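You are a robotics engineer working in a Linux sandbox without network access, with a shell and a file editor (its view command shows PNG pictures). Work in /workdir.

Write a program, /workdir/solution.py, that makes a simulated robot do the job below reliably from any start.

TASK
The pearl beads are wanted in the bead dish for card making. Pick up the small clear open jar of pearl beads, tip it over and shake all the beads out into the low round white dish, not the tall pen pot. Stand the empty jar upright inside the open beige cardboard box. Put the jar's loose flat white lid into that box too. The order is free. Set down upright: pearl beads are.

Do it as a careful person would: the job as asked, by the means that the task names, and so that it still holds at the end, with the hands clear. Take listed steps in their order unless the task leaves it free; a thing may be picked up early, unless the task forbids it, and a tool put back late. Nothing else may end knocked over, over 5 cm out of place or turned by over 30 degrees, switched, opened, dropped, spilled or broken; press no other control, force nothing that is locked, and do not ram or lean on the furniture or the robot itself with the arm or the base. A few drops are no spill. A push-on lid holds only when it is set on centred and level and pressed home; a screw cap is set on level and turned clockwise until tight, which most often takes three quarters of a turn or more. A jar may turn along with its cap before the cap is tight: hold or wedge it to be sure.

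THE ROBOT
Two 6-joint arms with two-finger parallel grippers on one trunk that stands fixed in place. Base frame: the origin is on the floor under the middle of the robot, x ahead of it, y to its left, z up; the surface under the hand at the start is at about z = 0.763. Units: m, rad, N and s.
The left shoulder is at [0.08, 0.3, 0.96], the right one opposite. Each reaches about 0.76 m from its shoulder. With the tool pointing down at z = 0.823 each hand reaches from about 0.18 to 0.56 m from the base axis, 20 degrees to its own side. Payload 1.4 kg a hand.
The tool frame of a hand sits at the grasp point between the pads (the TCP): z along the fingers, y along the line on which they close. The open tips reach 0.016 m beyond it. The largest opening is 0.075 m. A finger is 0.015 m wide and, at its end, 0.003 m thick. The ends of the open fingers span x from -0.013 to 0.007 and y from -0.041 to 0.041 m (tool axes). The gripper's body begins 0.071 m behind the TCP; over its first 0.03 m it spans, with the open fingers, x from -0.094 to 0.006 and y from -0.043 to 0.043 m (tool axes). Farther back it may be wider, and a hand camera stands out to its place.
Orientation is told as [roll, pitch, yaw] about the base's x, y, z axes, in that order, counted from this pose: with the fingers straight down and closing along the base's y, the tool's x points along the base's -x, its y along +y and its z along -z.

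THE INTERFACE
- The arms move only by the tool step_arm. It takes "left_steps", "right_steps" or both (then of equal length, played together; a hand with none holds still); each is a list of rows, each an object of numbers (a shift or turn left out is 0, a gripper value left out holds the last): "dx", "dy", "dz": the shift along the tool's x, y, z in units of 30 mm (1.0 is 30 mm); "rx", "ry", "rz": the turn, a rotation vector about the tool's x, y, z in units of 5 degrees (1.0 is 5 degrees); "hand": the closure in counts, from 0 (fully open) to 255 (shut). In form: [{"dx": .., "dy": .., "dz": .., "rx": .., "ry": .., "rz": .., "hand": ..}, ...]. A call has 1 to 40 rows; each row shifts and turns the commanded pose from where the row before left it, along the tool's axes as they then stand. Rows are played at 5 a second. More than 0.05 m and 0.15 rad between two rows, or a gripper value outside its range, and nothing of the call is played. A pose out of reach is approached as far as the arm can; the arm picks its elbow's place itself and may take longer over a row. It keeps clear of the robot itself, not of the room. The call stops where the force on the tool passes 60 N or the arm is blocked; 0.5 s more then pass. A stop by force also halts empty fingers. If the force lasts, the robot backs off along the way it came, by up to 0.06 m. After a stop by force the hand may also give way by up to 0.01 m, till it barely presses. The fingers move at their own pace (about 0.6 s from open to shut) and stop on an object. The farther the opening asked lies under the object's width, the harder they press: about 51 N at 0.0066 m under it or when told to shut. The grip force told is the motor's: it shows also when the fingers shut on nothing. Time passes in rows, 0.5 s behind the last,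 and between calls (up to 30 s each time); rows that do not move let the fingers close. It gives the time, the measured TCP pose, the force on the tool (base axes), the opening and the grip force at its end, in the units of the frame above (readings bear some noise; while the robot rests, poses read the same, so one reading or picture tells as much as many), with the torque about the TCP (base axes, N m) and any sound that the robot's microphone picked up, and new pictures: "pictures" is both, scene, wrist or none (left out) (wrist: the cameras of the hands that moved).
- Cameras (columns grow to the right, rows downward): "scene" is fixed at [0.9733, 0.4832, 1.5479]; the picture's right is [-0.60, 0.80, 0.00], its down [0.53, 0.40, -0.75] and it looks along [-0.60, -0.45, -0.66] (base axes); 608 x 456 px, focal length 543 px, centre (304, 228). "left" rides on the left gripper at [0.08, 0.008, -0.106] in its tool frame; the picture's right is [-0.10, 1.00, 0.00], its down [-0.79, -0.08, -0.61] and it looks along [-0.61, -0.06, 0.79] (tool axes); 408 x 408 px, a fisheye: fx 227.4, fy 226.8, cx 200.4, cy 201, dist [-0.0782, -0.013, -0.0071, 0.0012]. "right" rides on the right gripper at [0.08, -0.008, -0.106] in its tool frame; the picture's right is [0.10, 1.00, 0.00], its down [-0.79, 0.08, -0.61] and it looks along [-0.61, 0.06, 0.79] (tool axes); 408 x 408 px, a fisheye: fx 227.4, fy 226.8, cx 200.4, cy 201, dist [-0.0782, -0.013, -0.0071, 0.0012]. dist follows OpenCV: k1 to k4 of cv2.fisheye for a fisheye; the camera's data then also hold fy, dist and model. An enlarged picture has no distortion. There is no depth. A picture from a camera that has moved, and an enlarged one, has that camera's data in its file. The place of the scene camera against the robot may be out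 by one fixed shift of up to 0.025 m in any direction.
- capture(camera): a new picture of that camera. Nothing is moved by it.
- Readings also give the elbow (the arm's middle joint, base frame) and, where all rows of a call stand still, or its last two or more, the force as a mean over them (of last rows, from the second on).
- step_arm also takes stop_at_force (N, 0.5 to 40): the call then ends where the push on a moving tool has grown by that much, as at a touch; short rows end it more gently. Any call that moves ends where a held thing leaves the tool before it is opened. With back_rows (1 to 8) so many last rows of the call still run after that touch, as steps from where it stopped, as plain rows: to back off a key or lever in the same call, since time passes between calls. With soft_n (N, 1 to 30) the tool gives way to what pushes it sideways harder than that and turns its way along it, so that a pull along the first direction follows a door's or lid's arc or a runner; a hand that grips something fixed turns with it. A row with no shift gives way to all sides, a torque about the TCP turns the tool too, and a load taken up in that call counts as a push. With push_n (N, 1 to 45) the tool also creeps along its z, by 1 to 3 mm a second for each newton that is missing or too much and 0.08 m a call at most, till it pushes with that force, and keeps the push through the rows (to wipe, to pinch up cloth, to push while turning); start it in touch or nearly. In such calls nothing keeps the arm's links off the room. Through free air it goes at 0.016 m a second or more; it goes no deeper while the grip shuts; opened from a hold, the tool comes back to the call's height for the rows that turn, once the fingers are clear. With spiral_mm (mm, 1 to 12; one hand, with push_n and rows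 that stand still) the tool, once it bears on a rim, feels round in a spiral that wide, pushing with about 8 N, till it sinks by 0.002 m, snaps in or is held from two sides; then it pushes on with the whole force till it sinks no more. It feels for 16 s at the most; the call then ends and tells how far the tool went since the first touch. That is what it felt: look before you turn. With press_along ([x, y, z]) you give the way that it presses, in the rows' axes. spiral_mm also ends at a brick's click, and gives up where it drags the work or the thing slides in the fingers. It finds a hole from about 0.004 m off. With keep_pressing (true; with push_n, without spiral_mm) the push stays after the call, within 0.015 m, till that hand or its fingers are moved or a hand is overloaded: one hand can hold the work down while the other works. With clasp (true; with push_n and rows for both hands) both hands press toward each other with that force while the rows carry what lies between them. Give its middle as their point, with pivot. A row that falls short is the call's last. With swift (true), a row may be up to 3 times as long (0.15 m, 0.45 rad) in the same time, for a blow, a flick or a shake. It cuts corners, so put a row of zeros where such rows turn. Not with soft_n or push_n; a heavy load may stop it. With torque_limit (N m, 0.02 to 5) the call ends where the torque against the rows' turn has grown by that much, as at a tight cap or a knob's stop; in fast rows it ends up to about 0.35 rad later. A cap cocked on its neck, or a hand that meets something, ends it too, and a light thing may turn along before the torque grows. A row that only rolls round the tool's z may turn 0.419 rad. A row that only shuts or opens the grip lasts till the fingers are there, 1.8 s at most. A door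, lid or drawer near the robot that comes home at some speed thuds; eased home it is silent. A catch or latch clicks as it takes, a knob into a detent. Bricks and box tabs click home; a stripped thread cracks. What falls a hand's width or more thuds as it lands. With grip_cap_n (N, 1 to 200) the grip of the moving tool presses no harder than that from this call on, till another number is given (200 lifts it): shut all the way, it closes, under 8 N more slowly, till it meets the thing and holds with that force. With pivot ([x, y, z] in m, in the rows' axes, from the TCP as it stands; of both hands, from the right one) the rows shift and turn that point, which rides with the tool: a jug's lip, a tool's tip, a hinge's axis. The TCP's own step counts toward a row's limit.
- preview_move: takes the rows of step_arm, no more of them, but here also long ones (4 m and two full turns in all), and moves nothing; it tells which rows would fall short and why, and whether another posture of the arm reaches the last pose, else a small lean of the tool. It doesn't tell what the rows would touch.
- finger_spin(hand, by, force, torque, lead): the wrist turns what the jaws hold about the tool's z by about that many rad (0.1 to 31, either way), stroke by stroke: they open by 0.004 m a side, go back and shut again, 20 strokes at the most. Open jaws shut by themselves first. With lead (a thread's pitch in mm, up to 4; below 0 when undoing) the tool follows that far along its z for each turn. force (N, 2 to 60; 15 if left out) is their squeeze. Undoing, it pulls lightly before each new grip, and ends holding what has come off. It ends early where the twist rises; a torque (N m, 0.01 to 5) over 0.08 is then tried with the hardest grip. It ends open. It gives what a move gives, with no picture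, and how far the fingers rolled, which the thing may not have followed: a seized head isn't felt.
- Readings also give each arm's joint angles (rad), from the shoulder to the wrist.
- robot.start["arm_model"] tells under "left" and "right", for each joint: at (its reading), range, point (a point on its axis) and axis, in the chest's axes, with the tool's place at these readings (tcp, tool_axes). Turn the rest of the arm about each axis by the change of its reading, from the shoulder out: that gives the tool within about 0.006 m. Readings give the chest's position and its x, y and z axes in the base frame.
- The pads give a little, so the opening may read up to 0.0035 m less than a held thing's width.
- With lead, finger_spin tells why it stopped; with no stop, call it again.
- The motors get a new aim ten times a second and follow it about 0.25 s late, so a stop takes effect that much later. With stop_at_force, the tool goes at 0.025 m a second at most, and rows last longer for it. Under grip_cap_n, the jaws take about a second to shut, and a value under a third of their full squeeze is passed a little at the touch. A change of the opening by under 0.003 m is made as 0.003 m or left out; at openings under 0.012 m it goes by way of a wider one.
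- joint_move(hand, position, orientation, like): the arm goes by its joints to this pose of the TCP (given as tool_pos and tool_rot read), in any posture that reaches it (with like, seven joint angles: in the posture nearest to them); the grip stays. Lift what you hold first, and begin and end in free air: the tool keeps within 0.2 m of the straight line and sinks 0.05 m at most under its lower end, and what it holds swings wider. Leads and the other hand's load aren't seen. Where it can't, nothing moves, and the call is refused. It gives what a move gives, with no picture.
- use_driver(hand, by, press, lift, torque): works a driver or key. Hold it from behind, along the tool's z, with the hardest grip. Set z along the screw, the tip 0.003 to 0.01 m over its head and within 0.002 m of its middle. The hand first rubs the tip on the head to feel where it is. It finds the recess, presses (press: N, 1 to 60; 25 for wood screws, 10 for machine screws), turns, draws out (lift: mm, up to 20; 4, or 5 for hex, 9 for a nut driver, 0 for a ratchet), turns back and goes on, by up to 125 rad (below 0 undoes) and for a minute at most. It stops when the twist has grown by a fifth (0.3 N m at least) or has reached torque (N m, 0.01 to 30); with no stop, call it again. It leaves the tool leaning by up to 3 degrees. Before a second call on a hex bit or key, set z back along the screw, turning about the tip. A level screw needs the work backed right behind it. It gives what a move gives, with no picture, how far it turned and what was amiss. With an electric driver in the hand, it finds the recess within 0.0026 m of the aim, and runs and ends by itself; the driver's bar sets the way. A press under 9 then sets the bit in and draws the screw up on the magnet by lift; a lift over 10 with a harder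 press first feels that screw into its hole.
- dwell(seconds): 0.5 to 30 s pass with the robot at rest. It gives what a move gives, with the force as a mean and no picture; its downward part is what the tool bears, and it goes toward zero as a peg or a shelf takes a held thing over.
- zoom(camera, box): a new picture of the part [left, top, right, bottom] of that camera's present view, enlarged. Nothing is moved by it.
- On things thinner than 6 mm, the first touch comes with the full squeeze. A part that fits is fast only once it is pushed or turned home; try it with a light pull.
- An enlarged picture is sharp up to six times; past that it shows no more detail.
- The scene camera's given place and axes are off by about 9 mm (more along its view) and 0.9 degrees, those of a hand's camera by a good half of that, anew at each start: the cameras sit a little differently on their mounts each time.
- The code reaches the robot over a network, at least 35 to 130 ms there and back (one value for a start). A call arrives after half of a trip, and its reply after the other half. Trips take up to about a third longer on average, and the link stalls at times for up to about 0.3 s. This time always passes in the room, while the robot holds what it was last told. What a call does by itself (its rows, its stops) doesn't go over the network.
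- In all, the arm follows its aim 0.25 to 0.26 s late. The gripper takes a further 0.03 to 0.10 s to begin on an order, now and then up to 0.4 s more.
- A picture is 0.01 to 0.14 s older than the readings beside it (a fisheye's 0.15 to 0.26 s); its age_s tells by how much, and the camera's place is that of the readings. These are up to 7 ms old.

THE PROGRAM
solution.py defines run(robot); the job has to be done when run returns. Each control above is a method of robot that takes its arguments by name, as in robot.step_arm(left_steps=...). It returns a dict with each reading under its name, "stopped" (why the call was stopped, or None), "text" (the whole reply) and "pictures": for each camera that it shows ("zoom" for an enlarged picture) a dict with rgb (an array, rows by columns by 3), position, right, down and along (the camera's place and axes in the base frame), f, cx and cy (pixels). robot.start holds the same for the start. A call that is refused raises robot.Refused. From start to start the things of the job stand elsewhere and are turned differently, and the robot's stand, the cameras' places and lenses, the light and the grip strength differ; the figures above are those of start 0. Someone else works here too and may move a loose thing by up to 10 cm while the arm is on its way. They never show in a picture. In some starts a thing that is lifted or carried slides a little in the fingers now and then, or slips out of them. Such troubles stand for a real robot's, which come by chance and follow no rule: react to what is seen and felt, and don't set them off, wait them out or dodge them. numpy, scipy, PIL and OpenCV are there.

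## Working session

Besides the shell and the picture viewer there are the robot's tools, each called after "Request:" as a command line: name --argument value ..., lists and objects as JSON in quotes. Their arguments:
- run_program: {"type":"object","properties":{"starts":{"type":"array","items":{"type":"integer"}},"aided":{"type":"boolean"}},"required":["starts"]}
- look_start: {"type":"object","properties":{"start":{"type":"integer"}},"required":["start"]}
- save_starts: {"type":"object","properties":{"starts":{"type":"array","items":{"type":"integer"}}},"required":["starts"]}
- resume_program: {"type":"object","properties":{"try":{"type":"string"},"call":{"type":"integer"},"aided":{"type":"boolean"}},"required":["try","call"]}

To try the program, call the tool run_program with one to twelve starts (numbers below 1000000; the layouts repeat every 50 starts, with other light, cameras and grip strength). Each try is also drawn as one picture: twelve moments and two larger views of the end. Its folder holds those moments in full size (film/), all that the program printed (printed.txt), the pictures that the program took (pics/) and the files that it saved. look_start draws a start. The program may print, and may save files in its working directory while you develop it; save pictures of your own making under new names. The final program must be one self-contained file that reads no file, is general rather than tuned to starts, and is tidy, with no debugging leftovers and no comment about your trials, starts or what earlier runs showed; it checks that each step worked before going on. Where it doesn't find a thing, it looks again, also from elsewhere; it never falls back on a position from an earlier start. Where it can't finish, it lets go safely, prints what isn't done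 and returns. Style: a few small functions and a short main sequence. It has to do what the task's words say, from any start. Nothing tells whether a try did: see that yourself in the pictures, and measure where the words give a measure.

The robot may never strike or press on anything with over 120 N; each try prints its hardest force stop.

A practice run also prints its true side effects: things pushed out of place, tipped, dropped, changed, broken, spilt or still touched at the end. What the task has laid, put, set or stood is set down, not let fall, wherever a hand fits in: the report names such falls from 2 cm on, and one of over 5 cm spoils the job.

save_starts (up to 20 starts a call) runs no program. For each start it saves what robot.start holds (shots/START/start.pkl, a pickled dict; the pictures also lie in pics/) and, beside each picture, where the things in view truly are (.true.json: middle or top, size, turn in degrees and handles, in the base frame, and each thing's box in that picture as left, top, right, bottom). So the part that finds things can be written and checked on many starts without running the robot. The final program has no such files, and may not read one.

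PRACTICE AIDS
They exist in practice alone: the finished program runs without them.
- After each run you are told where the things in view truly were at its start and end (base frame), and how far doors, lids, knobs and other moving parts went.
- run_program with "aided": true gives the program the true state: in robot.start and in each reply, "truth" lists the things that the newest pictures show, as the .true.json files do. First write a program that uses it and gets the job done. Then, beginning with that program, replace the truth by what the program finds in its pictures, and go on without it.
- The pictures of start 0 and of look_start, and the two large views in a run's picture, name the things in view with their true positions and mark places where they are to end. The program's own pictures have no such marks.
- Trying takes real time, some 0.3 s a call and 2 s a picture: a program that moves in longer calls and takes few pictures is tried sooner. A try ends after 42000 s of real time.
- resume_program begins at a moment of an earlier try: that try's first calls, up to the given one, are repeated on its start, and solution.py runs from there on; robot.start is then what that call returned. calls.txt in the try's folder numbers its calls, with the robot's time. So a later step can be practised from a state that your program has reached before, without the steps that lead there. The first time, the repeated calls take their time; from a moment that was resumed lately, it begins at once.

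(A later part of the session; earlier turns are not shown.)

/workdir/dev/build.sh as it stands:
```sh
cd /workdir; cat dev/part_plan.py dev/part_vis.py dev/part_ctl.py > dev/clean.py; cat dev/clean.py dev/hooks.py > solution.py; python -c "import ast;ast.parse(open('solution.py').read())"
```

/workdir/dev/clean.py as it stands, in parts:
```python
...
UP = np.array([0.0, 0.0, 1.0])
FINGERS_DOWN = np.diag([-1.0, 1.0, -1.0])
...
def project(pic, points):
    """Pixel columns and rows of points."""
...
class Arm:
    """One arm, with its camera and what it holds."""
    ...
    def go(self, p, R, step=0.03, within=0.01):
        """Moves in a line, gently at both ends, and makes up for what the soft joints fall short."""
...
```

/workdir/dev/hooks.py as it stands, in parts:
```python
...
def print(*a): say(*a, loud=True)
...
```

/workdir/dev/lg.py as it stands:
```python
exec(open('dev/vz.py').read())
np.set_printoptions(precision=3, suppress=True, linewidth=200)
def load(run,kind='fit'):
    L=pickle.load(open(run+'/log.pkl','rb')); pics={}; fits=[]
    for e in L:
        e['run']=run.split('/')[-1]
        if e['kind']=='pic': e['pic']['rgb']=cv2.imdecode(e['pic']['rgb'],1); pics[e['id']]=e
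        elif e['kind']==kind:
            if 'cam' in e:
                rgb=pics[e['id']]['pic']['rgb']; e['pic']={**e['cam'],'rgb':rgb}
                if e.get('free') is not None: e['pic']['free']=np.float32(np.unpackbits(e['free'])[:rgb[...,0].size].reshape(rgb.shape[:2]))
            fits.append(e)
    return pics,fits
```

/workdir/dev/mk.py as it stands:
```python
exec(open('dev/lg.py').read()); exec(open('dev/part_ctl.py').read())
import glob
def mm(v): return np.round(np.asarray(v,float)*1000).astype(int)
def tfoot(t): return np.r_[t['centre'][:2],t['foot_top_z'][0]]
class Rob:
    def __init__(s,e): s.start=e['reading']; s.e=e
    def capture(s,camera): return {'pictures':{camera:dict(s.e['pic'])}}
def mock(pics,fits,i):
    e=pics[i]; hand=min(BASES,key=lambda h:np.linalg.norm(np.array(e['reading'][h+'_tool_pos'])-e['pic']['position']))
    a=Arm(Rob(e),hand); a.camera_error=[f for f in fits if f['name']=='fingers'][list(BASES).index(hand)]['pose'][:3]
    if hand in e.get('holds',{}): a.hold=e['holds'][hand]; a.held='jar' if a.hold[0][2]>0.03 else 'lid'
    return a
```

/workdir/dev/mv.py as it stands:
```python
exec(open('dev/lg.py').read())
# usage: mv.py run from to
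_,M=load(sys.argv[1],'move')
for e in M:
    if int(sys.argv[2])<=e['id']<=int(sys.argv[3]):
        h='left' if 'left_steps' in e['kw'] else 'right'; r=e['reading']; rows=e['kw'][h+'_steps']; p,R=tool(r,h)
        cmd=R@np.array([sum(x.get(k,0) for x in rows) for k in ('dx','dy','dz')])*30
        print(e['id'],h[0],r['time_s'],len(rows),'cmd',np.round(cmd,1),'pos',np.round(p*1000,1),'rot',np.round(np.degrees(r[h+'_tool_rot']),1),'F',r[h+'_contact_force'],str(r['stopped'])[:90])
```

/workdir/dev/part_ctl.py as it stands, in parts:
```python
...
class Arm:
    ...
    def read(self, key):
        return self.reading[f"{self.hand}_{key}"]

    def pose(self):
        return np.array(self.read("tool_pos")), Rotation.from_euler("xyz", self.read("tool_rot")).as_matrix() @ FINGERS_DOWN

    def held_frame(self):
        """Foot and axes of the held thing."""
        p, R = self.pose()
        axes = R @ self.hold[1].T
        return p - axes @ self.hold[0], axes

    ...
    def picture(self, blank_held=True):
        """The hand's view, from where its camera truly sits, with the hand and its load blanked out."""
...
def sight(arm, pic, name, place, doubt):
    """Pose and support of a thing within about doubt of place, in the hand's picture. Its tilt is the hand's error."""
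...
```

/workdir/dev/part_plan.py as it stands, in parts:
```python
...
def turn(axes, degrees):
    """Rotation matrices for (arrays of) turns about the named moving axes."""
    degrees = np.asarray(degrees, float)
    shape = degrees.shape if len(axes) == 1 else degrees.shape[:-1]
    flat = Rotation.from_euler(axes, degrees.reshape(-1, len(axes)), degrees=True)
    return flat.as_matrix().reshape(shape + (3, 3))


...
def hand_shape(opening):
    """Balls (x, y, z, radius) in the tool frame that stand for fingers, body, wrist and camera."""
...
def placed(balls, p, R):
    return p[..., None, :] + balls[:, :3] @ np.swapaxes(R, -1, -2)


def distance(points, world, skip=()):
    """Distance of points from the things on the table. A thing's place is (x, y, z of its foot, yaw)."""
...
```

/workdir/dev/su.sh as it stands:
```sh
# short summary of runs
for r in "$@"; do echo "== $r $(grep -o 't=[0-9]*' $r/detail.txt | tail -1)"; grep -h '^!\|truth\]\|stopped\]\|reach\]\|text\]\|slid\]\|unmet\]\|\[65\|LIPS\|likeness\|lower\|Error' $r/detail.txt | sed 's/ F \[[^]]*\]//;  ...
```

Request:
run_program --starts '[3,8,9,89,80,18,20,33]' --aided true

```text
start 3: the program ran to its end; ended at 318 s after 200 calls; force stops 0; side effects: none; picture: runs/018_start3/film.png
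truly, at the start (base frame, m): pearl beads jar middle [0.606, 0.117, 0.791], turned -21.0 degrees; bead dish middle [0.486, 0.37, 0.781], turned 44.0 degrees; card box top [0.47, -0.202, 0.759], turned 109.0 degrees; jar lid middle [0.467, 0.109, 0.764], turned -93.0 degrees; card box middle [0.47, -0.202, 0.788], turned 109.0 degrees; cover of the winter card middle [0.764, 0.273, 0.761], turned to -0.0 degrees (shut 0.0, open 170.0); press cover plate middle [0.782, -0.398, 0.8], turned to 0.0 degrees (shut 0.0, open 108.0); press bed middle [0.784, -0.397, 0.792], slid to 0.0 (shut 0.0, open 0.25); paper sheet middle [0.712, 0.552, 0.759], its own corners [[0.698, 0.679, 0.758], [0.59, 0.591, 0.758], [0.726, 0.424, 0.761], [0.834, 0.512, 0.761]], 100% lying open; paper sheet middle [0.715, 0.556, 0.76], its own corners [[0.699, 0.683, 0.758], [0.592, 0.593, 0.758], [0.732, 0.428, 0.761], [0.838, 0.519, 0.761]], 100% lying open; craft mat middle [0.817, 0.29, 0.759], turned -93.0 degrees; gift tag middle [0.784, 0.115, 0.767], turned -127.0 degrees
truly, at the end (base frame, m): pearl beads jar middle [0.414, -0.225, 0.795], turned -57.0 degrees; bead dish middle [0.486, 0.37, 0.781], turned 44.0 degrees; card box top [0.47, -0.203, 0.759], turned 109.0 degrees; jar lid middle [0.499, -0.209, 0.768], turned 162.0 degrees; card box middle [0.47, -0.203, 0.788], turned 109.0 degrees
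truly, parts that move: cover of the winter card turns from 0 (shut) to 170 (open) degrees: -0 at the start, -0 to -0 on the way, -0 at the end; press cover plate turns from 0 (shut) to 108 (open) degrees: 0 at the start, 0 to 0 on the way, 0 at the end; press bed slides from 0 (shut) to 250 (open) mm: 0 at the start, 0 to 0 on the way, 0 at the end; press crank turns from 0 (shut) to 1800 (open) degrees: 0 at the start, 0 to 0 on the way, 0 at the end
#67 Trouble: the jar slipped
#154 Trouble: the jar stands elsewhere

start 8: the program ran to its end; ended at 234 s after 157 calls; force stops 0; side effects: none; picture: runs/018_start8/film.png
truly, at the start (base frame, m): pearl beads jar middle [0.599, 0.012, 0.787], turned -146.0 degrees; bead dish middle [0.474, 0.225, 0.777], turned 43.0 degrees; card box top [0.524, -0.228, 0.756], turned 79.0 degrees; jar lid middle [0.461, 0.049, 0.76], turned -94.0 degrees; card box middle [0.524, -0.228, 0.784], turned 79.0 degrees; paper sheet middle [0.711, 0.489, 0.756], its own corners [[0.699, 0.617, 0.754], [0.589, 0.53, 0.754], [0.723, 0.361, 0.757], [0.833, 0.448, 0.757]], 100% lying open; paper sheet middle [0.714, 0.493, 0.756], its own corners [[0.699, 0.621, 0.755], [0.591, 0.532, 0.755], [0.729, 0.366, 0.758], [0.837, 0.455, 0.758]], 100% lying open; cover of the winter card middle [0.759, 0.21, 0.758], turned to -0.0 degrees (shut 0.0, open 170.0); press cover plate middle [0.77, -0.461, 0.797], turned to 0.0 degrees (shut 0.0, open 108.0); press bed middle [0.773, -0.46, 0.789], slid to 0.0 (shut 0.0, open 0.25); craft mat middle [0.813, 0.227, 0.756], turned -94.0 degrees; gift tag middle [0.818, 0.362, 0.767], turned -80.0 degrees
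truly, at the end (base frame, m): pearl beads jar middle [0.472, -0.216, 0.791], turned 153.0 degrees; bead dish middle [0.474, 0.225, 0.777], turned 43.0 degrees; card box top [0.524, -0.228, 0.756], turned 79.0 degrees; jar lid middle [0.552, -0.227, 0.764], turned -79.0 degrees; card box middle [0.524, -0.228, 0.784], turned 79.0 degrees
truly, parts that move: cover of the winter card turns from 0 (shut) to 170 (open) degrees: -0 at the start, -0 to -0 on the way, -0 at the end; press cover plate turns from 0 (shut) to 108 (open) degrees: 0 at the start, 0 to 0 on the way, 0 at the end; press bed slides from 0 (shut) to 250 (open) mm: 0 at the start, 0 to 0 on the way, 0 at the end; press crank turns from 0 (shut) to 1800 (open) degrees: 0 at the start, 0 to 0 on the way, 0 at the end; press roller turns from 0 (shut) to 360 (open) degrees: -0 at the start, -0 to -0 on the way, -0 at the end; roller bearings slides from 0 (shut) to 3 (open) mm: -0 at the start, -0 to -0 on the way, -0 at the end

start 9: the program ran to its end; ended at 254 s after 167 calls; force stops 0; side effects: none; picture: runs/018_start9/film.png
truly, at the start (base frame, m): pearl beads jar middle [0.614, 0.075, 0.795], turned 4.0 degrees; bead dish middle [0.482, 0.387, 0.785], turned 61.0 degrees; card box top [0.621, -0.114, 0.763], turned -92.0 degrees; jar lid middle [0.441, 0.153, 0.768], turned -88.0 degrees; card box middle [0.621, -0.114, 0.792], turned -92.0 degrees; cover of the winter card middle [0.721, 0.344, 0.765], turned to -0.0 degrees (shut 0.0, open 170.0); gift tag middle [0.756, 0.189, 0.772], turned -122.0 degrees; craft mat middle [0.773, 0.366, 0.763], turned -88.0 degrees; press cover plate middle [0.802, -0.322, 0.804], turned to 0.0 degrees (shut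 0.0, open 108.0); paper sheet middle [0.644, 0.617, 0.764], its own corners [[0.618, 0.743, 0.762], [0.518, 0.645, 0.762], [0.669, 0.491, 0.765], [0.769, 0.589, 0.765]], 100% lying open; press bed middle [0.804, -0.321, 0.796], slid to 0.0 (shut 0.0, open 0.25); paper sheet middle [0.646, 0.621, 0.764], its own corners [[0.618, 0.747, 0.762], [0.52, 0.647, 0.762], [0.675, 0.496, 0.765], [0.772, 0.596, 0.765]], 100% lying open; gift tag middle [0.764, 0.502, 0.774], turned -74.0 degrees
truly, at the end (base frame, m): pearl beads jar middle [0.667, -0.105, 0.799], turned 8.0 degrees; bead dish middle [0.482, 0.387, 0.785], turned 61.0 degrees; card box top [0.621, -0.114, 0.763], turned -92.0 degrees; jar lid middle [0.594, -0.096, 0.772], turned -116.0 degrees; card box middle [0.621, -0.114, 0.792], turned -92.0 degrees
truly, parts that move: cover of the winter card turns from 0 (shut) to 170 (open) degrees: -0 at the start, -0 to -0 on the way, -0 at the end; press cover plate turns from 0 (shut) to 108 (open) degrees: 0 at the start, 0 to 0 on the way, 0 at the end; press bed slides from 0 (shut) to 250 (open) mm: 0 at the start, 0 to 0 on the way, 0 at the end; press crank turns from 0 (shut) to 1800 (open) degrees: 0 at the start, 0 to 0 on the way, 0 at the end; roller bearings slides from 0 (shut) to 3 (open) mm: -0 at the start, -0 to -0 on the way, -0 at the end; press roller turns from 0 (shut) to 360 (open) degrees: -0 at the start, -0 to -0 on the way, -0 at the end; floating hinge of the press cover slides from 0 (shut) to 1 (open) mm: -0.3 at the start, -0.3 to -0.3 on the way, -0.3 at the end
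#14 Trouble: the lid stands elsewhere

start 89: the program ran to its end; ended at 362 s after 230 calls; force stops 0; side effects: none; picture: runs/018_start89/film.png
truly, at the start (base frame, m): pearl beads jar middle [0.674, -0.06, 0.787], turned 21.0 degrees; bead dish middle [0.579, 0.155, 0.777], turned -101.0 degrees; card box top [0.42, -0.217, 0.756], turned -169.0 degrees; jar lid middle [0.465, 0.064, 0.76], turned -96.0 degrees; card box middle [0.42, -0.217, 0.784], turned -169.0 degrees; press cover plate middle [0.75, -0.46, 0.797], turned to 0.0 degrees (shut 0.0, open 108.0); press bed middle [0.752, -0.459, 0.789], slid to 0.0 (shut 0.0, open 0.25); cover of the winter card middle [0.77, 0.211, 0.758], turned to -0.0 degrees (shut 0.0, open 170.0); paper sheet middle [0.735, 0.492, 0.756], its own corners [[0.729, 0.62, 0.755], [0.615, 0.538, 0.755], [0.741, 0.363, 0.758], [0.855, 0.445, 0.758]], 100% lying open; paper sheet middle [0.738, 0.496, 0.756], its own corners [[0.729, 0.624, 0.755], [0.618, 0.54, 0.755], [0.748, 0.368, 0.758], [0.859, 0.452, 0.758]], 100% lying open
truly, at the end (base frame, m): pearl beads jar middle [0.438, -0.277, 0.791], turned -86.0 degrees; bead dish middle [0.6, 0.176, 0.777], turned -107.0 degrees; card box top [0.42, -0.218, 0.756], turned -169.0 degrees; jar lid middle [0.425, -0.186, 0.764], turned -109.0 degrees; card box middle [0.42, -0.218, 0.784], turned -169.0 degrees
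truly, parts that move: press cover plate turns from 0 (shut) to 108 (open) degrees: 0 at the start, 0 to 0 on the way, 0 at the end; press bed slides from 0 (shut) to 250 (open) mm: 0 at the start, 0 to 0 on the way, 0 at the end; cover of the winter card turns from 0 (shut) to 170 (open) degrees: -0 at the start, -0 to -0 on the way, -0 at the end; press crank turns from 0 (shut) to 1800 (open) degrees: 0 at the start, 0 to 0 on the way, 0 at the end

start 80: the program ran to its end; ended at 285 s after 195 calls; force stops 0; side effects: none; picture: runs/018_start80/film.png
truly, at the start (base frame, m): pearl beads jar middle [0.635, 0.069, 0.798], turned -54.0 degrees; bead dish middle [0.596, 0.189, 0.788], turned -101.0 degrees; card box top [0.6, -0.277, 0.766], turned -139.0 degrees; jar lid middle [0.498, 0.08, 0.771], turned -89.0 degrees; card box middle [0.6, -0.277, 0.795], turned -139.0 degrees; cover of the winter card middle [0.781, 0.266, 0.768], turned to -0.0 degrees (shut 0.0, open 170.0); paper sheet middle [0.708, 0.54, 0.766], its own corners [[0.685, 0.666, 0.765], [0.583, 0.57, 0.765], [0.732, 0.414, 0.768], [0.833, 0.51, 0.768]], 100% lying open; paper sheet middle [0.711, 0.545, 0.767], its own corners [[0.685, 0.67, 0.765], [0.586, 0.572, 0.765], [0.738, 0.419, 0.768], [0.837, 0.517, 0.768]], 100% lying open
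truly, at the end (base frame, m): pearl beads jar middle [0.63, -0.31, 0.802], turned -133.0 degrees; bead dish middle [0.596, 0.187, 0.788], turned -101.0 degrees; card box top [0.601, -0.277, 0.766], turned -139.0 degrees; jar lid middle [0.584, -0.248, 0.775], turned -80.0 degrees; card box middle [0.601, -0.277, 0.795], turned -139.0 degrees
truly, parts that move: cover of the winter card turns from 0 (shut) to 170 (open) degrees: -0 at the start, -0 to -0 on the way, -0 at the end; press cover plate turns from 0 (shut) to 108 (open) degrees: 0 at the start, 0 to 0 on the way, 0 at the end; press bed slides from 0 (shut) to 250 (open) mm: 0 at the start, 0 to 0 on the way, 0 at the end; press crank turns from 0 (shut) to 1800 (open) degrees: 0 at the start, 0 to 0 on the way, 0 at the end; press roller turns from 0 (shut) to 360 (open) degrees: -0 at the start, -0 to -0 on the way, -0 at the end; roller bearings slides from 0 (shut) to 3 (open) mm: -0 at the start, -0 to -0 on the way, -0 at the end

start 18: the program ran to its end; ended at 254 s after 166 calls; force stops 0; side effects: none; picture: runs/018_start18/film.png
truly, at the start (base frame, m): pearl beads jar middle [0.613, 0.014, 0.801], turned -116.0 degrees; bead dish middle [0.391, 0.296, 0.791], turned -22.0 degrees; card box top [0.527, -0.283, 0.77], turned -61.0 degrees; jar lid middle [0.449, 0.088, 0.774], turned -91.0 degrees; card box middle [0.527, -0.283, 0.798], turned -61.0 degrees; cover of the winter card middle [0.739, 0.264, 0.772], turned to -0.0 degrees (shut 0.0, open 170.0); paper sheet middle [0.676, 0.54, 0.77], its own corners [[0.657, 0.668, 0.768], [0.552, 0.575, 0.768], [0.695, 0.413, 0.771], [0.8, 0.506, 0.771]], 100% lying open; paper sheet middle [0.679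, 0.545, 0.77], its own corners [[0.657, 0.672, 0.769], [0.554, 0.577, 0.769], [0.701, 0.418, 0.772], [0.803, 0.513, 0.772]], 100% lying open; press cover plate middle [0.786, -0.405, 0.811], turned to 0.0 degrees (shut 0.0, open 108.0); craft mat middle [0.792, 0.284, 0.77], turned -91.0 degrees; press bed middle [0.788, -0.404, 0.803], slid to 0.0 (shut 0.0, open 0.25); gift tag middle [0.79, 0.419, 0.78], turned -77.0 degrees; gift tag middle [0.766, 0.108, 0.778], turned -124.0 degrees
truly, at the end (base frame, m): pearl beads jar middle [0.477, -0.315, 0.805], turned 168.0 degrees; bead dish middle [0.391, 0.292, 0.791], turned -21.0 degrees; card box top [0.526, -0.283, 0.77], turned -61.0 degrees; jar lid middle [0.556, -0.283, 0.778], turned -178.0 degrees; card box middle [0.526, -0.283, 0.798], turned -61.0 degrees
truly, parts that move: cover of the winter card turns from 0 (shut) to 170 (open) degrees: -0 at the start, -0 to -0 on the way, -0 at the end; press cover plate turns from 0 (shut) to 108 (open) degrees: 0 at the start, 0 to 0 on the way, 0 at the end; press bed slides from 0 (shut) to 250 (open) mm: 0 at the start, 0 to 0 on the way, 0 at the end; press crank turns from 0 (shut) to 1800 (open) degrees: 0 at the start, 0 to 0 on the way, 0 at the end; press roller turns from 0 (shut) to 360 (open) degrees: -0 at the start, -0 to -0 on the way, -0 at the end; roller bearings slides from 0 (shut) to 3 (open) mm: -0 at the start, -0 to -0 on the way, -0 at the end
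#14 Trouble: the lid stands elsewhere

start 20: the program ran to its end; ended at 211 s after 140 calls; force stops 0; side effects: none; picture: runs/018_start20/film.png
truly, at the start (base frame, m): pearl beads jar middle [0.551, 0.049, 0.796], turned -111.0 degrees; bead dish middle [0.307, 0.203, 0.786], turned -68.0 degrees; card box top [0.415, -0.198, 0.765], turned 168.0 degrees; jar lid middle [0.41, 0.084, 0.769], turned -89.0 degrees; card box middle [0.415, -0.198, 0.793], turned 168.0 degrees; cover of the winter card middle [0.694, 0.27, 0.767], turned to -0.0 degrees (shut 0.0, open 170.0); paper sheet middle [0.621, 0.544, 0.765], its own corners [[0.598, 0.67, 0.763], [0.496, 0.574, 0.763], [0.645, 0.417, 0.766], [0.746, 0.513, 0.766]], 100% lying open; paper sheet middle [0.624, 0.548, 0.765], its own corners [[0.598, 0.674, 0.764], [0.499, 0.576, 0.764], [0.65, 0.422, 0.767], [0.75, 0.521, 0.767]], 100% lying open; craft mat middle [0.746, 0.291, 0.765], turned -89.0 degrees; gift tag middle [0.74, 0.426, 0.775], turned -75.0 degrees; press cover plate middle [0.763, -0.398, 0.806], turned to 0.0 degrees (shut 0.0, open 108.0); gift tag middle [0.726, 0.114, 0.773], turned -123.0 degrees; press bed middle [0.766, -0.397, 0.798], slid to 0.0 (shut 0.0, open 0.25); gift tag middle [0.816, 0.358, 0.773], turned -69.0 degrees
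truly, at the end (base frame, m): pearl beads jar middle [0.424, -0.249, 0.8], turned 175.0 degrees; bead dish middle [0.307, 0.203, 0.786], turned -68.0 degrees; card box top [0.417, -0.198, 0.765], turned 168.0 degrees; jar lid middle [0.437, -0.17, 0.773], turned -130.0 degrees; card box middle [0.417, -0.198, 0.793], turned 168.0 degrees; paper sheet middle [0.621, 0.544, 0.765], its own corners [[0.598, 0.67, 0.763], [0.496, 0.574, 0.763], [0.645, 0.417, 0.766], [0.746, 0.513, 0.766]], 100% lying open; paper sheet middle [0.624, 0.548, 0.765], its own corners [[0.598, 0.674, 0.764], [0.499, 0.576, 0.764], [0.65, 0.422, 0.767], [0.75, 0.521, 0.767]], 100% lying open
truly, parts that move: cover of the winter card turns from 0 (shut) to 170 (open) degrees: -0 at the start, -0 to -0 on the way, -0 at the end; press cover plate turns from 0 (shut) to 108 (open) degrees: 0 at the start, 0 to 0 on the way, 0 at the end; press bed slides from 0 (shut) to 250 (open) mm: 0 at the start, 0 to 0 on the way, 0 at the end
#14 Trouble: the lid stands elsewhere

start 33: the program ran to its end; ended at 315 s after 201 calls; force stops 0; side effects: none; picture: runs/018_start33/film.png
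truly, at the start (base frame, m): pearl beads jar middle [0.676, -0.028, 0.801], turned -67.0 degrees; bead dish middle [0.362, 0.262, 0.791], turned 67.0 degrees; card box top [0.477, -0.236, 0.769], turned -41.0 degrees; jar lid middle [0.423, 0.073, 0.774], turned -92.0 degrees; card box middle [0.477, -0.236, 0.798], turned -41.0 degrees; cover of the winter card middle [0.715, 0.245, 0.771], turned to -0.0 degrees (shut 0.0, open 170.0); paper sheet middle [0.656, 0.522, 0.769], its own corners [[0.639, 0.649, 0.768], [0.533, 0.558, 0.768], [0.673, 0.395, 0.771], [0.779, 0.485, 0.771]], 100% lying open; paper sheet middle [0.659, 0.526, 0.77], its own corners [[0.639, 0.653, 0.768], [0.535, 0.56, 0.768], [0.679, 0.399, 0.771], [0.783, 0.493, 0.771]], 100% lying open; press cover plate middle [0.751, -0.425, 0.81], turned to 0.0 degrees (shut 0.0, open 108.0); press bed middle [0.754, -0.424, 0.802], slid to 0.0 (shut 0.0, open 0.25); craft mat middle [0.768, 0.263, 0.769], turned -92.0 degrees; gift tag middle [0.768, 0.399, 0.78], turned -78.0 degrees; gift tag middle [0.739, 0.088, 0.777], turned -125.0 degrees
truly, at the end (base frame, m): pearl beads jar middle [0.44, -0.28, 0.805], turned -41.0 degrees; bead dish middle [0.362, 0.262, 0.791], turned 67.0 degrees; card box top [0.477, -0.236, 0.769], turned -41.0 degrees; jar lid middle [0.505, -0.226, 0.778], turned -163.0 degrees; card box middle [0.477, -0.236, 0.798], turned -41.0 degrees
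truly, parts that move: cover of the winter card turns from 0 (shut) to 170 (open) degrees: -0 at the start, -0 to -0 on the way, -0 at the end; press cover plate turns from 0 (shut) to 108 (open) degrees: 0 at the start, 0 to 0 on the way, 0 at the end; press bed slides from 0 (shut) to 250 (open) mm: 0 at the start, 0 to 0 on the way, 0 at the end; press crank turns from 0 (shut) to 1800 (open) degrees: 0 at the start, 0 to 0 on the way, 0 at the end; press roller turns from 0 (shut) to 360 (open) degrees: -0 at the start, -0 to -0 on the way, -0 at the end; roller bearings slides from 0 (shut) to 3 (open) mm: -0 at the start, -0 to -0 on the way, -0 at the end; floating hinge of the press cover slides from 0 (shut) to 1 (open) mm: -0.3 at the start, -0.3 to -0.3 on the way, -0.3 at the end
#13 Trouble: the lid stands elsewhere
```

```bash
cd /workdir; bash dev/su.sh runs/018_* | grep -v "reach\]\|text\]\|lower " ; grep -c "reach\]" runs/018_*/detail.txt | tr '\n' ' '; grep -h "lower " runs/018_*/detail.txt | sed 's/ F \[[^]]*\]//' | awk '{printf "%s %s/%s/%s; ", $3,$8,$13,$15}'
```

```text
== runs/018_start18 t=246
! #14 Trouble: the lid stands elsewhere
#53 [truth] lid moved by [-3,-2,0] tilt 0
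#109 [truth] dish moved by [0,-4,0] tilt 0
#112 bead likeness 0.2
#113 LIPS [(97,-24,-5,18),(112,-24,-7,21),(128,-22,-5,47)]
== runs/018_start20 t=202
! #14 Trouble: the lid stands elsewhere
#120 bead likeness 0.08
#121 LIPS [(98,-19,-1,17),(113,-21,-3,23),(128,-17,-2,57)]
#132 [truth] jar moved by [-5,-4,0] tilt 0
== runs/018_start3 t=311
#42 [truth] lid moved by [-7,-3,0] tilt 0
! #67 Trouble: the jar slipped
#129 bead likeness 0.2
#130 LIPS [(99,-25,6,12),(113,-24,7,14),(129,-22,13,34)]
#141 [truth] jar moved by [2,-1,-2] tilt 0
#153 [truth] jar moved by [23,-47,0] tilt 0
! #154 Trouble: the jar stands elsewhere
== runs/018_start33 t=307
! #13 Trouble: the lid stands elsewhere
#142 bead likeness 0.16
#143 LIPS [(100,-25,5,10),(115,-28,10,9),(130,-27,15,33)]
== runs/018_start8 t=226
#23 [truth] lid moved by [-1,3,1] tilt 0
#98 bead likeness 0.18
#99 LIPS [(102,-17,1,15),(117,-16,2,16),(131,-10,2,39)]
== runs/018_start80 t=276
#35 [truth] lid moved by [-5,2,0] tilt 0
#64 [truth] jar moved by [1,3,0] tilt 0
#66 [slid] jar [0,0,-4] tilt 0.0
#101 bead likeness 0.72
#102 LIPS [(99,-19,0,19),(115,-19,-4,36),(125,-12,-3,47)]
#135 bead likeness 0.19
#136 LIPS [(99,-21,-4,22),(115,-18,-5,33),(125,-14,-8,48)]
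#145 [truth] jar moved by [3,-1,-2] tilt 0
#186 [truth] jar moved by [-5,-3,0] tilt 0
== runs/018_start89 t=352
#124 [truth] dish moved by [3,4,0] tilt 0
#125 [truth] dish moved by [2,2,0] tilt 0
#138 bead likeness 0.75
#139 LIPS [(101,-24,6,15),(116,-19,3,27),(127,-11,1,42)]
#161 [truth] dish moved by [2,2,0] tilt 0
#162 [truth] dish moved by [4,3,0] tilt 0
#170 [truth] dish moved by [2,2,0] tilt 0
#172 [truth] dish moved by [3,3,0] tilt 0
#175 bead likeness 0.27
#176 LIPS [(101,-23,7,13),(116,-18,0,23),(126,-13,2,43)]
#186 [truth] jar moved by [-1,-3,-3] tilt 0
== runs/018_start9 t=245
! #14 Trouble: the lid stands elsewhere
#112 bead likeness 0.24
#113 LIPS [(102,-19,-5,18),(117,-19,-7,23),(128,-14,-10,46)]
#158 [truth] jar moved by [-3,1,0] tilt 0
runs/018_start18/detail.txt:0 runs/018_start20/detail.txt:0 runs/018_start3/detail.txt:0 runs/018_start33/detail.txt:0 runs/018_start8/detail.txt:0 runs/018_start80/detail.txt:0 runs/018_start89/detail.txt:0 runs/018_start9/detail.txt:2 lid 2/4/0; jar 7/0/3; jar 1/4/2; lid 1/4/1; jar 3/4/2; lid 1/3/2; jar 34/0/1; jar -8/-1/4; jar 2/3/1; lid 5/3/4; jar 0/0/1; jar -10/-1/2; jar 2/3/2; lid 3/4/2; jar -3/0/2; jar 7/4/2; lid 3/3/1; jar 7/-2/7; jar -1/3/3; lid 4/4/3; jar 1/0/3; jar 0/-1/5; jar 3/4/2; lid 2/4/1; jar 6/-1/2; jar 7/4/1; 
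```

```bash
cd /workdir && grep -n "#1[0-3][0-9] " runs/018_start89/detail.txt | cut -c1-140; python dev/mv.py runs/018_start89 112 138 | cut -c1-150; ls runs/018_start89/film
```

```text
49:  #102 check_hold<pick<next_step jar 0.57 d=[1, 0, 0] [ 0.   0.3 -1. ] 
50:  #102 check_hold<pick<next_step jar 0.57 d=[1, 0, 0] [ 0.   0.3 -1.1] 
51:  #102   hold jar bel-true [2, -6, 7] tilt bel 4 true 0
52:  #102 POUR left 0 (np.float64(0.01936274511349474), np.float64(-105.06347126068593), np.int64(25))
53:  #106 check_hold<pour<next_step jar 0.54 d=[0, 0, 0] [ 0.   0.1 -0.8] 
54:  #106 check_hold<pour<next_step jar 0.54 d=[0, 0, 1] [ 0.   0.1 -0.8] 
55:  #106   hold jar bel-true [6, -8, 5] tilt bel 49 true 45
56:  #108 sight<home_in<pour dish 0.70 d=[9, 2, 3] [ 0.   2.2 -1.3] off [12, -4, 11]
57:  #108   => pour dish 0.69 d [6, -3, 1] off [9, -8, 8]
58:  #110 sight<home_in<pour dish 0.72 d=[4, 5, 2] [ 0.   2.6 -1.9] off [13, -3, 11]
59:  #110   => pour dish 0.72 d [0, -1, -1] off [9, -9, 7]
60:  #124 [truth] dish moved by [3, 4, 0] tilt 0
61:  #125 [truth] dish moved by [2, 2, 0] tilt 0
62:  #137 check_hold<pour<next_step jar 0.53 d=[0, 0, 0] [ 0.   1.2 -0.1] 
63:  #137 check_hold<pour<next_step jar 0.53 d=[0, 0, 0] [ 0.   1.2 -0.2] 
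64:  #137   hold jar bel-true [5, -7, 8] tilt bel 71 true 67
65:  #138 bead likeness 0.75
66:  #139 LIPS [(101, -24, 6, 15), (116, -19, 3, 27), (127, -11, 1, 42)]
67:  #139 POUR left 1 (np.float64(0.01936274511349475), np.float64(-105.22390821384658), np.int64(25))
112 l 178.6 2 cmd [ 1.7  2.9 10. ] pos [603.3 196.9 869.8] rot [ 18.6  -9.4 -91.1] F [-2.1, -0.9, -2.6] None
113 l 179.9 3 cmd [ 0.1 -1.1 -7.5] pos [606.1 194.5 873.1] rot [ 23.5   3.6 -91.7] F [3.0, -1.8, 1.1] None
114 l 181.5 5 cmd [ -3.    0.7 -14.9] pos [604.2 195.2 862.5] rot [ 24.3   9.7 -91.5] F [7.4, -3.0, -0.1] None
115 l 182.8 3 cmd [-1.6 -1.5 -9.1] pos [600.2 193.6 852.5] rot [ 24.5  15.  -91.3] F [-6.4, 3.6, 0.1] None
116 l 183.8 2 cmd [ 2.1 -1.6 -3.4] pos [601.3 191.9 848.3] rot [ 25.9  19.4 -91. ] F [-10.3, 6.3, -0.4] None
117 l 184.9 2 cmd [ 0.6 -1.5 -2. ] pos [602.4 190.7 846.4] rot [ 27.9  24.5 -90.2] F [-2.6, 1.4, 0.3] None
118 l 185.9 2 cmd [-1.  -2.  -1.5] pos [601.9 187.7 844.9] rot [ 28.9  28.9 -89.9] F [-6.1, 5.1, -0.2] None
119 l 187.0 2 cmd [-1.1 -1.   0.1] pos [602.2 187.1 847.3] rot [ 31.3  33.8 -88.5] F [-5.5, 5.1, 2.0] None
120 l 188.1 2 cmd [-1.9 -2.3 -1.4] pos [599.5 184.9 843.3] rot [ 32.   39.3 -88.2] F [-8.1, 5.5, 0.9] None
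121 l 189.2 2 cmd [ 0.1 -2.7  5.5] pos [600.2 182.8 848.7] rot [ 34.2  43.3 -86.5] F [-10.9, 7.0, 1.0] None
122 l 190.3 2 cmd [-1.3 -2.9  4.1] pos [601.2 179.  856.8] rot [ 37.9  48.3 -84.1] F [3.2, -1.6, 0.4] None
123 l 191.3 2 cmd [-2.8 -1.3  0.8] pos [597.6 177.  860.7] rot [ 40.   53.  -82.3] F [-5.2, 4.2, 1.8] None
124 l 192.4 2 cmd [ 0.1 -2.1  5. ] pos [597.5 175.4 865.5] rot [ 43.4  57.6 -79.4] F [-2.1, 1.9, 1.9] None
125 l 193.9 4 cmd [-1.  -5.3 11.4] pos [597.2 172.2 871.6] rot [ 46.7  62.  -76.6] F [1.6, -1.1, -1.0] None
126 l 194.9 2 cmd [-0.7 -1.6  5.6] pos [595.8 170.7 869.4] rot [ 46.9  63.  -76.8] F [3.1, -3.1, -0.9] None
127 l 196.2 3 cmd [ 0.8 -0.1  7.8] pos [594.6 171.7 874.3] rot [ 46.1  63.1 -77. ] F [0.0, 1.3, -1.5] None
128 l 197.6 4 cmd [ 0.2 -5.9  9.1] pos [598.5 165.2 889.7] rot [ 56.   64.8 -68.4] F [4.2, -5.2, -2.4] None
129 l 198.9 3 cmd [-3.3  0.9 -6.1] pos [595.3 165.5 886.3] rot [ 54.3  66.2 -70. ] F [1.9, -2.8, -0.6] None
130 l 199.8 1 cmd [-0.   0.6 -2.7] pos [594.6 165.8 885.9] rot [ 53.8  66.4 -70.2] F [-2.0, 2.5, 1.7] None
131 l 201.8 7 cmd [ 0.7  0.3 -2.3] pos [595.1 165.8 882.1] rot [ 54.2  66.5 -69.8] F [-2.5, 4.8, 1.5] None
132 l 202.7 1 cmd [0.2 0.2 1.5] pos [594.8 165.8 882.5] rot [ 53.9  66.7 -70.1] F [0.1, 0.8, 0.2] None
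133 l 204.8 7 cmd [0.4 0.3 1.1] pos [594.8 167.  885.8] rot [ 54.3  66.  -70.1] F [-0.3, 3.2, -0.3] None
134 l 205.6 1 cmd [ 0.5 -0.9 -2.2] pos [595.7 167.3 884.5] rot [ 53.8  66.1 -70.1] F [0.6, -0.4, -0.7] None
135 l 207.7 7 cmd [-0.5 -1.2 -1. ] pos [594.7 163.4 884.2] rot [ 53.8  66.  -70.1] F [-4.4, 5.7, 2.0] None
136 l 210.8 12 cmd [ -0.4   1.5 -29.2] pos [600.3 194.8 851.9] rot [ 22.7  11.3 -92.2] F [9.7, -4.9, -2.1] None
00_0s.png
01_21s.png
02_47s.png
03_66s.png
04_86s.png
05_112s.png
06_141s.png
07_178s.png
08_222s.png
09_261s.png
10_318s.png
11_362s.png
```

```bash
cd /workdir && cat > dev/q12.py <<'E'
exec(open('dev/mk.py').read())
run=sys.argv[1]; pics,fits=load(run); _,M=load(run,'move')
look=int(sys.argv[2]); a=mock(pics,fits,look); g=[f for f in fits if f['id']==look and f['name']=='dish'][0]['guess']
place,_=sight(a,a.picture(),'dish',g,0.007); E=turn('XY',place[4:]); print(place)
for e in M:
    if int(sys.argv[3])<=e['id']<=int(sys.argv[4]):
        a.reading=e['reading']; p,R=a.pose(); B=hand_shape(0.057); o=[]
        for RR in (R,E.T@R):
            P=placed(B,p,RR); d=distance(P,{'dish':place[:4]})-B[:,3]; i=d.argmin(); q=P[i]-place[:3]
            o+= [mm(d[i]),mm(B[i]),'r,z',mm([np.hypot(*q[:2]),q[2]-0.046]),'low',mm((P[:,2]-B[:,3]).min()-place[2])]
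        print(e['id'],round(np.degrees(np.arccos(a.held_frame()[1][2,2]))),*o)
E
python dev/q12.py runs/018_start89 110 122 135; grep "=> pour" runs/018_start18/detail.txt;  python dev/q12.py runs/018_start18 $(grep "=> pour" runs/018_start18/detail.txt | tail -1 | grep -o '#[0-9]*' | tr -d '#') 100 109
cat > solution.py <<'E'
import numpy as np
def run(robot):
    robot.zoom(camera='scene',box=[220,150,400,300])
    robot.capture(camera='scene')
    robot.capture(camera='right')
E
```

```text
[ 0.588  0.146  0.761  0.     2.551 -1.715]
122 110 12 [-52 -47 -40   0] r,z [46 12] low 34 16 [-52 -47 -40   0] r,z [47 16] low 40
123 115 12 [-52 -47 -40   0] r,z [48 12] low 30 16 [-52 -47 -40   0] r,z [50 15] low 36
124 120 13 [-52 -47 -40   0] r,z [47 12] low 28 16 [-52 -47 -40   0] r,z [49 16] low 33
125 125 12 [-78 -28 -58   0] r,z [56  4] low 27 16 [-78 -28 -58   0] r,z [59  9] low 33
126 126 12 [-64 -28 -51   0] r,z [48 11] low 24 16 [-64 -28 -51   0] r,z [50 15] low 29
127 126 14 [-78 -28 -58   0] r,z [58  6] low 30 19 [-78 -28 -58   0] r,z [61 11] low 35
128 129 17 [-94 -28 -62   0] r,z [62  2] low 38 23 [-94 -28 -62   0] r,z [67  6] low 42
129 130 17 [-78 -28 -58   0] r,z [57 12] low 35 22 [-78 -28 -58   0] r,z [60 16] low 39
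130 130 17 [-78 -28 -58   0] r,z [57 11] low 34 22 [-78 -28 -58   0] r,z [60 16] low 39
131 130 14 [-78 -28 -58   0] r,z [56  7] low 30 19 [-78 -28 -58   0] r,z [60 12] low 35
132 130 14 [-78 -28 -58   0] r,z [57  8] low 31 19 [-78 -28 -58   0] r,z [60 12] low 35
133 130 16 [-78 -28 -58   0] r,z [56 11] low 34 21 [-78 -28 -58   0] r,z [59 16] low 39
134 130 14 [-78 -28 -58   0] r,z [55 10] low 33 20 [-78 -28 -58   0] r,z [59 14] low 38
135 130 17 [-78 -28 -58   0] r,z [59 10] low 33 22 [-78 -28 -58   0] r,z [62 14] low 38
  #86   => pour dish 0.7 d [6, -5, -4] off [2, 0, 5]
  #88   => pour dish 0.71 d [1, -2, 0] off [4, -1, 6]
[ 0.395  0.295  0.774  0.     0.486 -1.016]
100 115 12 [-64  28 -51   0] r,z [49 11] low 31 12 [-64  28 -51   0] r,z [49 11] low 31
101 120 10 [-64  28 -51   0] r,z [49  9] low 27 10 [-64  28 -51   0] r,z [49  9] low 27
102 125 14 [-64  28 -51   0] r,z [51 13] low 30 14 [-64  28 -51   0] r,z [51 13] low 30
103 131 15 [-78  28 -58   0] r,z [58  8] low 34 15 [-78  28 -58   0] r,z [58  8] low 35
104 130 16 [-78  28 -58   0] r,z [59  9] low 35 16 [-78  28 -58   0] r,z [59  9] low 35
105 130 17 [-78  28 -58   0] r,z [60  9] low 35 17 [-78  28 -58   0] r,z [60  9] low 35
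106 130 17 [-78  28 -58   0] r,z [60  8] low 34 17 [-78  28 -58   0] r,z [60  8] low 35
107 130 18 [-78  28 -58   0] r,z [60 10] low 36 18 [-78  28 -58   0] r,z [60 10] low 36
108 130 19 [-78  28 -58   0] r,z [60 11] low 38 19 [-78  28 -58   0] r,z [60 11] low 38
109 130 13 [-78  28 -58   0] r,z [57  6] low 32 13 [-78  28 -58   0] r,z [57  6] low 32
```

Request:
resume_program --try "018_start89" --call 124

```text
start 89: the program ran to its end; ended at 193 s after 3 calls; force stops 0; side effects: jar pearls tipped; jar pearls is still touched; dish is still touched; picture: runs/019_start89/film.png
truly, at the start (base frame, m): pearl beads jar middle [0.674, -0.06, 0.787], turned 21.0 degrees; bead dish middle [0.579, 0.155, 0.777], turned -101.0 degrees; card box top [0.42, -0.217, 0.756], turned -169.0 degrees; jar lid middle [0.465, 0.064, 0.76], turned -96.0 degrees; card box middle [0.42, -0.217, 0.784], turned -169.0 degrees; press cover plate middle [0.75, -0.46, 0.797], turned to 0.0 degrees (shut 0.0, open 108.0); press bed middle [0.752, -0.459, 0.789], slid to 0.0 (shut 0.0, open 0.25); cover of the winter card middle [0.77, 0.211, 0.758], turned to -0.0 degrees (shut 0.0, open 170.0); paper sheet middle [0.735, 0.492, 0.756], its own corners [[0.729, 0.62, 0.755], [0.615, 0.538, 0.755], [0.741, 0.363, 0.758], [0.855, 0.445, 0.758]], 100% lying open; paper sheet middle [0.738, 0.496, 0.756], its own corners [[0.729, 0.624, 0.755], [0.618, 0.54, 0.755], [0.748, 0.368, 0.758], [0.859, 0.452, 0.758]], 100% lying open
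truly, at the end (base frame, m): pearl beads jar middle [0.596, 0.196, 0.864], turned -13.0 degrees; bead dish middle [0.583, 0.16, 0.777], turned -103.0 degrees; card box top [0.42, -0.217, 0.756], turned -169.0 degrees; jar lid middle [0.425, -0.186, 0.764], turned -109.0 degrees; card box middle [0.42, -0.217, 0.784], turned -169.0 degrees; cover of the winter card middle [0.77, 0.211, 0.758], turned to -0.0 degrees (shut 0.0, open 170.0); gift tag middle [0.781, 0.052, 0.764], turned -130.0 degrees; craft mat middle [0.825, 0.225, 0.756], turned -96.0 degrees; gift tag middle [0.837, 0.36, 0.767], turned -83.0 degrees; gift tag middle [0.864, 0.07, 0.765], turned -137.0 degrees; gift tag middle [0.899, 0.133, 0.77], turned -133.0 degrees; gift tag middle [0.903, 0.281, 0.764], turned -76.0 degrees; gift tag middle [0.912, 0.168, 0.766], turned -113.0 degrees; gift tag middle [0.916, 0.241, 0.769], turned -73.0 degrees; paper sheet middle [0.735, 0.492, 0.756], its own corners [[0.729, 0.62, 0.755], [0.615, 0.538, 0.755], [0.741, 0.363, 0.758], [0.855, 0.445, 0.758]], 100% lying open; paper sheet middle [0.738, 0.496, 0.756], its own corners [[0.729, 0.624, 0.755], [0.618, 0.54, 0.755], [0.748, 0.368, 0.758], [0.859, 0.452, 0.758]], 100% lying open
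truly, parts that move: press cover plate turns from 0 (shut) to 108 (open) degrees: 0 at the start, 0 to 0 on the way, 0 at the end; press bed slides from 0 (shut) to 250 (open) mm: 0 at the start, 0 to 0 on the way, 0 at the end; cover of the winter card turns from 0 (shut) to 170 (open) degrees: -0 at the start, -0 to -0 on the way, -0 at the end; press crank turns from 0 (shut) to 1800 (open) degrees: 0 at the start, 0 to 0 on the way, 0 at the end
```

```bash
cd /workdir && bash dev/build.sh; ls runs/019_start89/pics; python - <<'E'
import cv2,glob,numpy as np
f=sorted(glob.glob('/workdir/runs/019_start89/pics/*.png'))
ims=[cv2.imread(x) for x in f if 'zoom' in x or 'right' in x][-2:]
ims=[cv2.resize(i,None,fx=520/i.shape[0],fy=520/i.shape[0]) for i in ims]
cv2.imwrite('/workdir/dev/out/s.png',np.hstack(ims))
E
```

```text
152_zoom.json
152_zoom.png
153_scene.json
153_scene.png
154_right.json
154_right.png
```

View /workdir/dev/out/s.png

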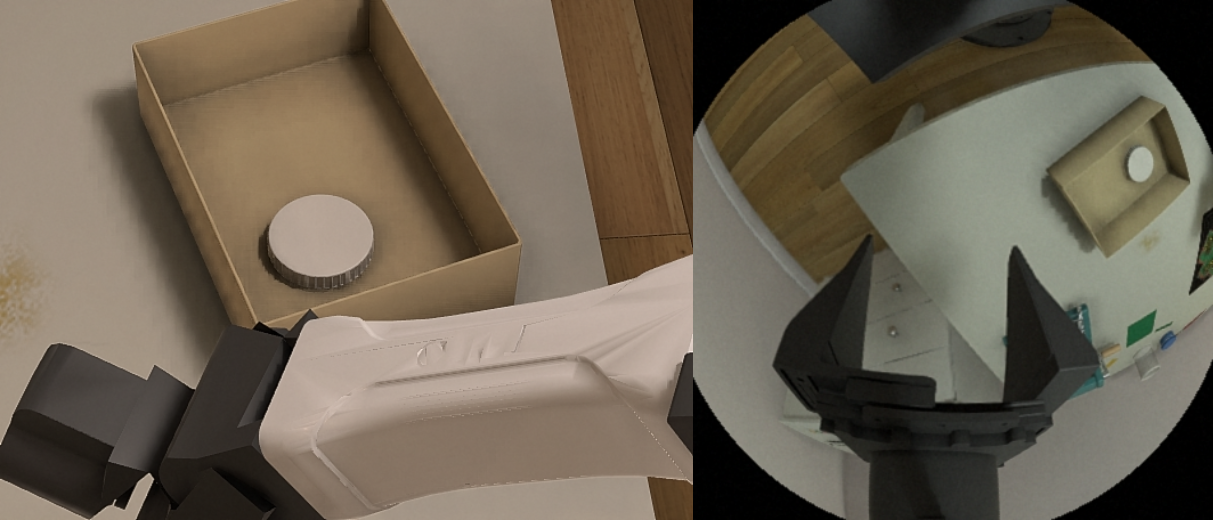

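```bash
cd /workdir && python - <<'E'
import cv2,glob,numpy as np
a=cv2.imread('/workdir/runs/019_start89/film.png'); print(a.shape)
h=a.shape[0]
cv2.imwrite('/workdir/dev/out/s.png',a[int(h*0.52):])
E
```

```text
(1000, 1280, 3)
```

View /workdir/dev/out/s.png

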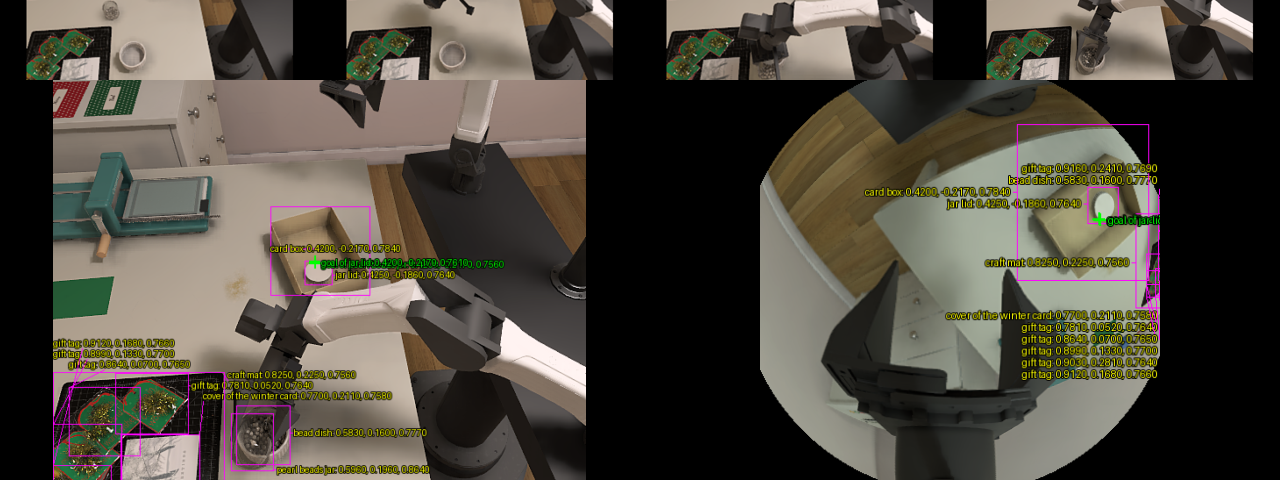

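```bash
cd /workdir && cat dev/clean.py > solution.py && cat >> solution.py <<'E'

def run(robot):
    L,Rr=Arm(robot,'left'),Arm(robot,'right')
    p,R=Rr.pose()
    R2=turn('Z',-52)@FINGERS_DOWN
    Rr.go(np.array([0.45,-0.42,0.93]),R2)
    pic=robot.capture(camera='scene')['pictures']['scene']
    u,v=project(pic,Rr.pose()[0]+0.06*UP)
    z=robot.zoom(camera='scene',box=[int(u-60),max(0,int(v-50)),int(u+60),int(v+50)])['pictures']['zoom']
    im=z['rgb'][...,::-1].copy(); im=np.uint8(255*(im/255.)**0.6)
    B=hand_shape(0.075)
    for a,b in zip(*project(z,placed(B,*Rr.pose()))): cv2.circle(im,(int(a),int(b)),2,(0,0,255),-1)
    z2=robot.zoom(camera='scene',box=[190,340,310,456])['pictures']['zoom']
    im2=np.uint8(255*(z2['rgb'][...,::-1]/255.)**0.6)
    cv2.imwrite('two.png',np.hstack([cv2.resize(i,None,fx=560/i.shape[0],fy=560/i.shape[0]) for i in (im,im2)]))
E
```

```text
(no output)
```

Request:
resume_program --try "018_start89" --call 124

```text
start 89: the program ran to its end; ended at 196 s after 4 calls; force stops 0; side effects: jar pearls tipped; jar pearls is still touched; picture: runs/020_start89/film.png
truly, at the start (base frame, m): pearl beads jar middle [0.674, -0.06, 0.787], turned 21.0 degrees; bead dish middle [0.579, 0.155, 0.777], turned -101.0 degrees; card box top [0.42, -0.217, 0.756], turned -169.0 degrees; jar lid middle [0.465, 0.064, 0.76], turned -96.0 degrees; card box middle [0.42, -0.217, 0.784], turned -169.0 degrees; press cover plate middle [0.75, -0.46, 0.797], turned to 0.0 degrees (shut 0.0, open 108.0); press bed middle [0.752, -0.459, 0.789], slid to 0.0 (shut 0.0, open 0.25); cover of the winter card middle [0.77, 0.211, 0.758], turned to -0.0 degrees (shut 0.0, open 170.0); paper sheet middle [0.735, 0.492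, 0.756], its own corners [[0.729, 0.62, 0.755], [0.615, 0.538, 0.755], [0.741, 0.363, 0.758], [0.855, 0.445, 0.758]], 100% lying open; paper sheet middle [0.738, 0.496, 0.756], its own corners [[0.729, 0.624, 0.755], [0.618, 0.54, 0.755], [0.748, 0.368, 0.758], [0.859, 0.452, 0.758]], 100% lying open
truly, at the end (base frame, m): pearl beads jar middle [0.596, 0.196, 0.864], turned -13.0 degrees; bead dish middle [0.583, 0.16, 0.777], turned -103.0 degrees; card box top [0.42, -0.217, 0.756], turned -169.0 degrees; jar lid middle [0.425, -0.186, 0.764], turned -109.0 degrees; card box middle [0.42, -0.217, 0.784], turned -169.0 degrees; cover of the winter card middle [0.77, 0.211, 0.758], turned to -0.0 degrees (shut 0.0, open 170.0); gift tag middle [0.781, 0.052, 0.764], turned -130.0 degrees; craft mat middle [0.825, 0.225, 0.756], turned -96.0 degrees; gift tag middle [0.837, 0.36, 0.767], turned -83.0 degrees; gift tag middle [0.864, 0.07, 0.765], turned -137.0 degrees; gift tag middle [0.899, 0.133, 0.77], turned -133.0 degrees; gift tag middle [0.903, 0.281, 0.764], turned -76.0 degrees; press cover plate middle [0.75, -0.46, 0.797], turned to 0.0 degrees (shut 0.0, open 108.0); gift tag middle [0.912, 0.168, 0.766], turned -113.0 degrees; press bed middle [0.752, -0.459, 0.789], slid to 0.0 (shut 0.0, open 0.25); gift tag middle [0.916, 0.241, 0.769], turned -73.0 degrees
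truly, parts that move: press cover plate turns from 0 (shut) to 108 (open) degrees: 0 at the start, 0 to 0 on the way, 0 at the end; press bed slides from 0 (shut) to 250 (open) mm: 0 at the start, 0 to 0 on the way, 0 at the end; cover of the winter card turns from 0 (shut) to 170 (open) degrees: -0 at the start, -0 to -0 on the way, -0 at the end
```

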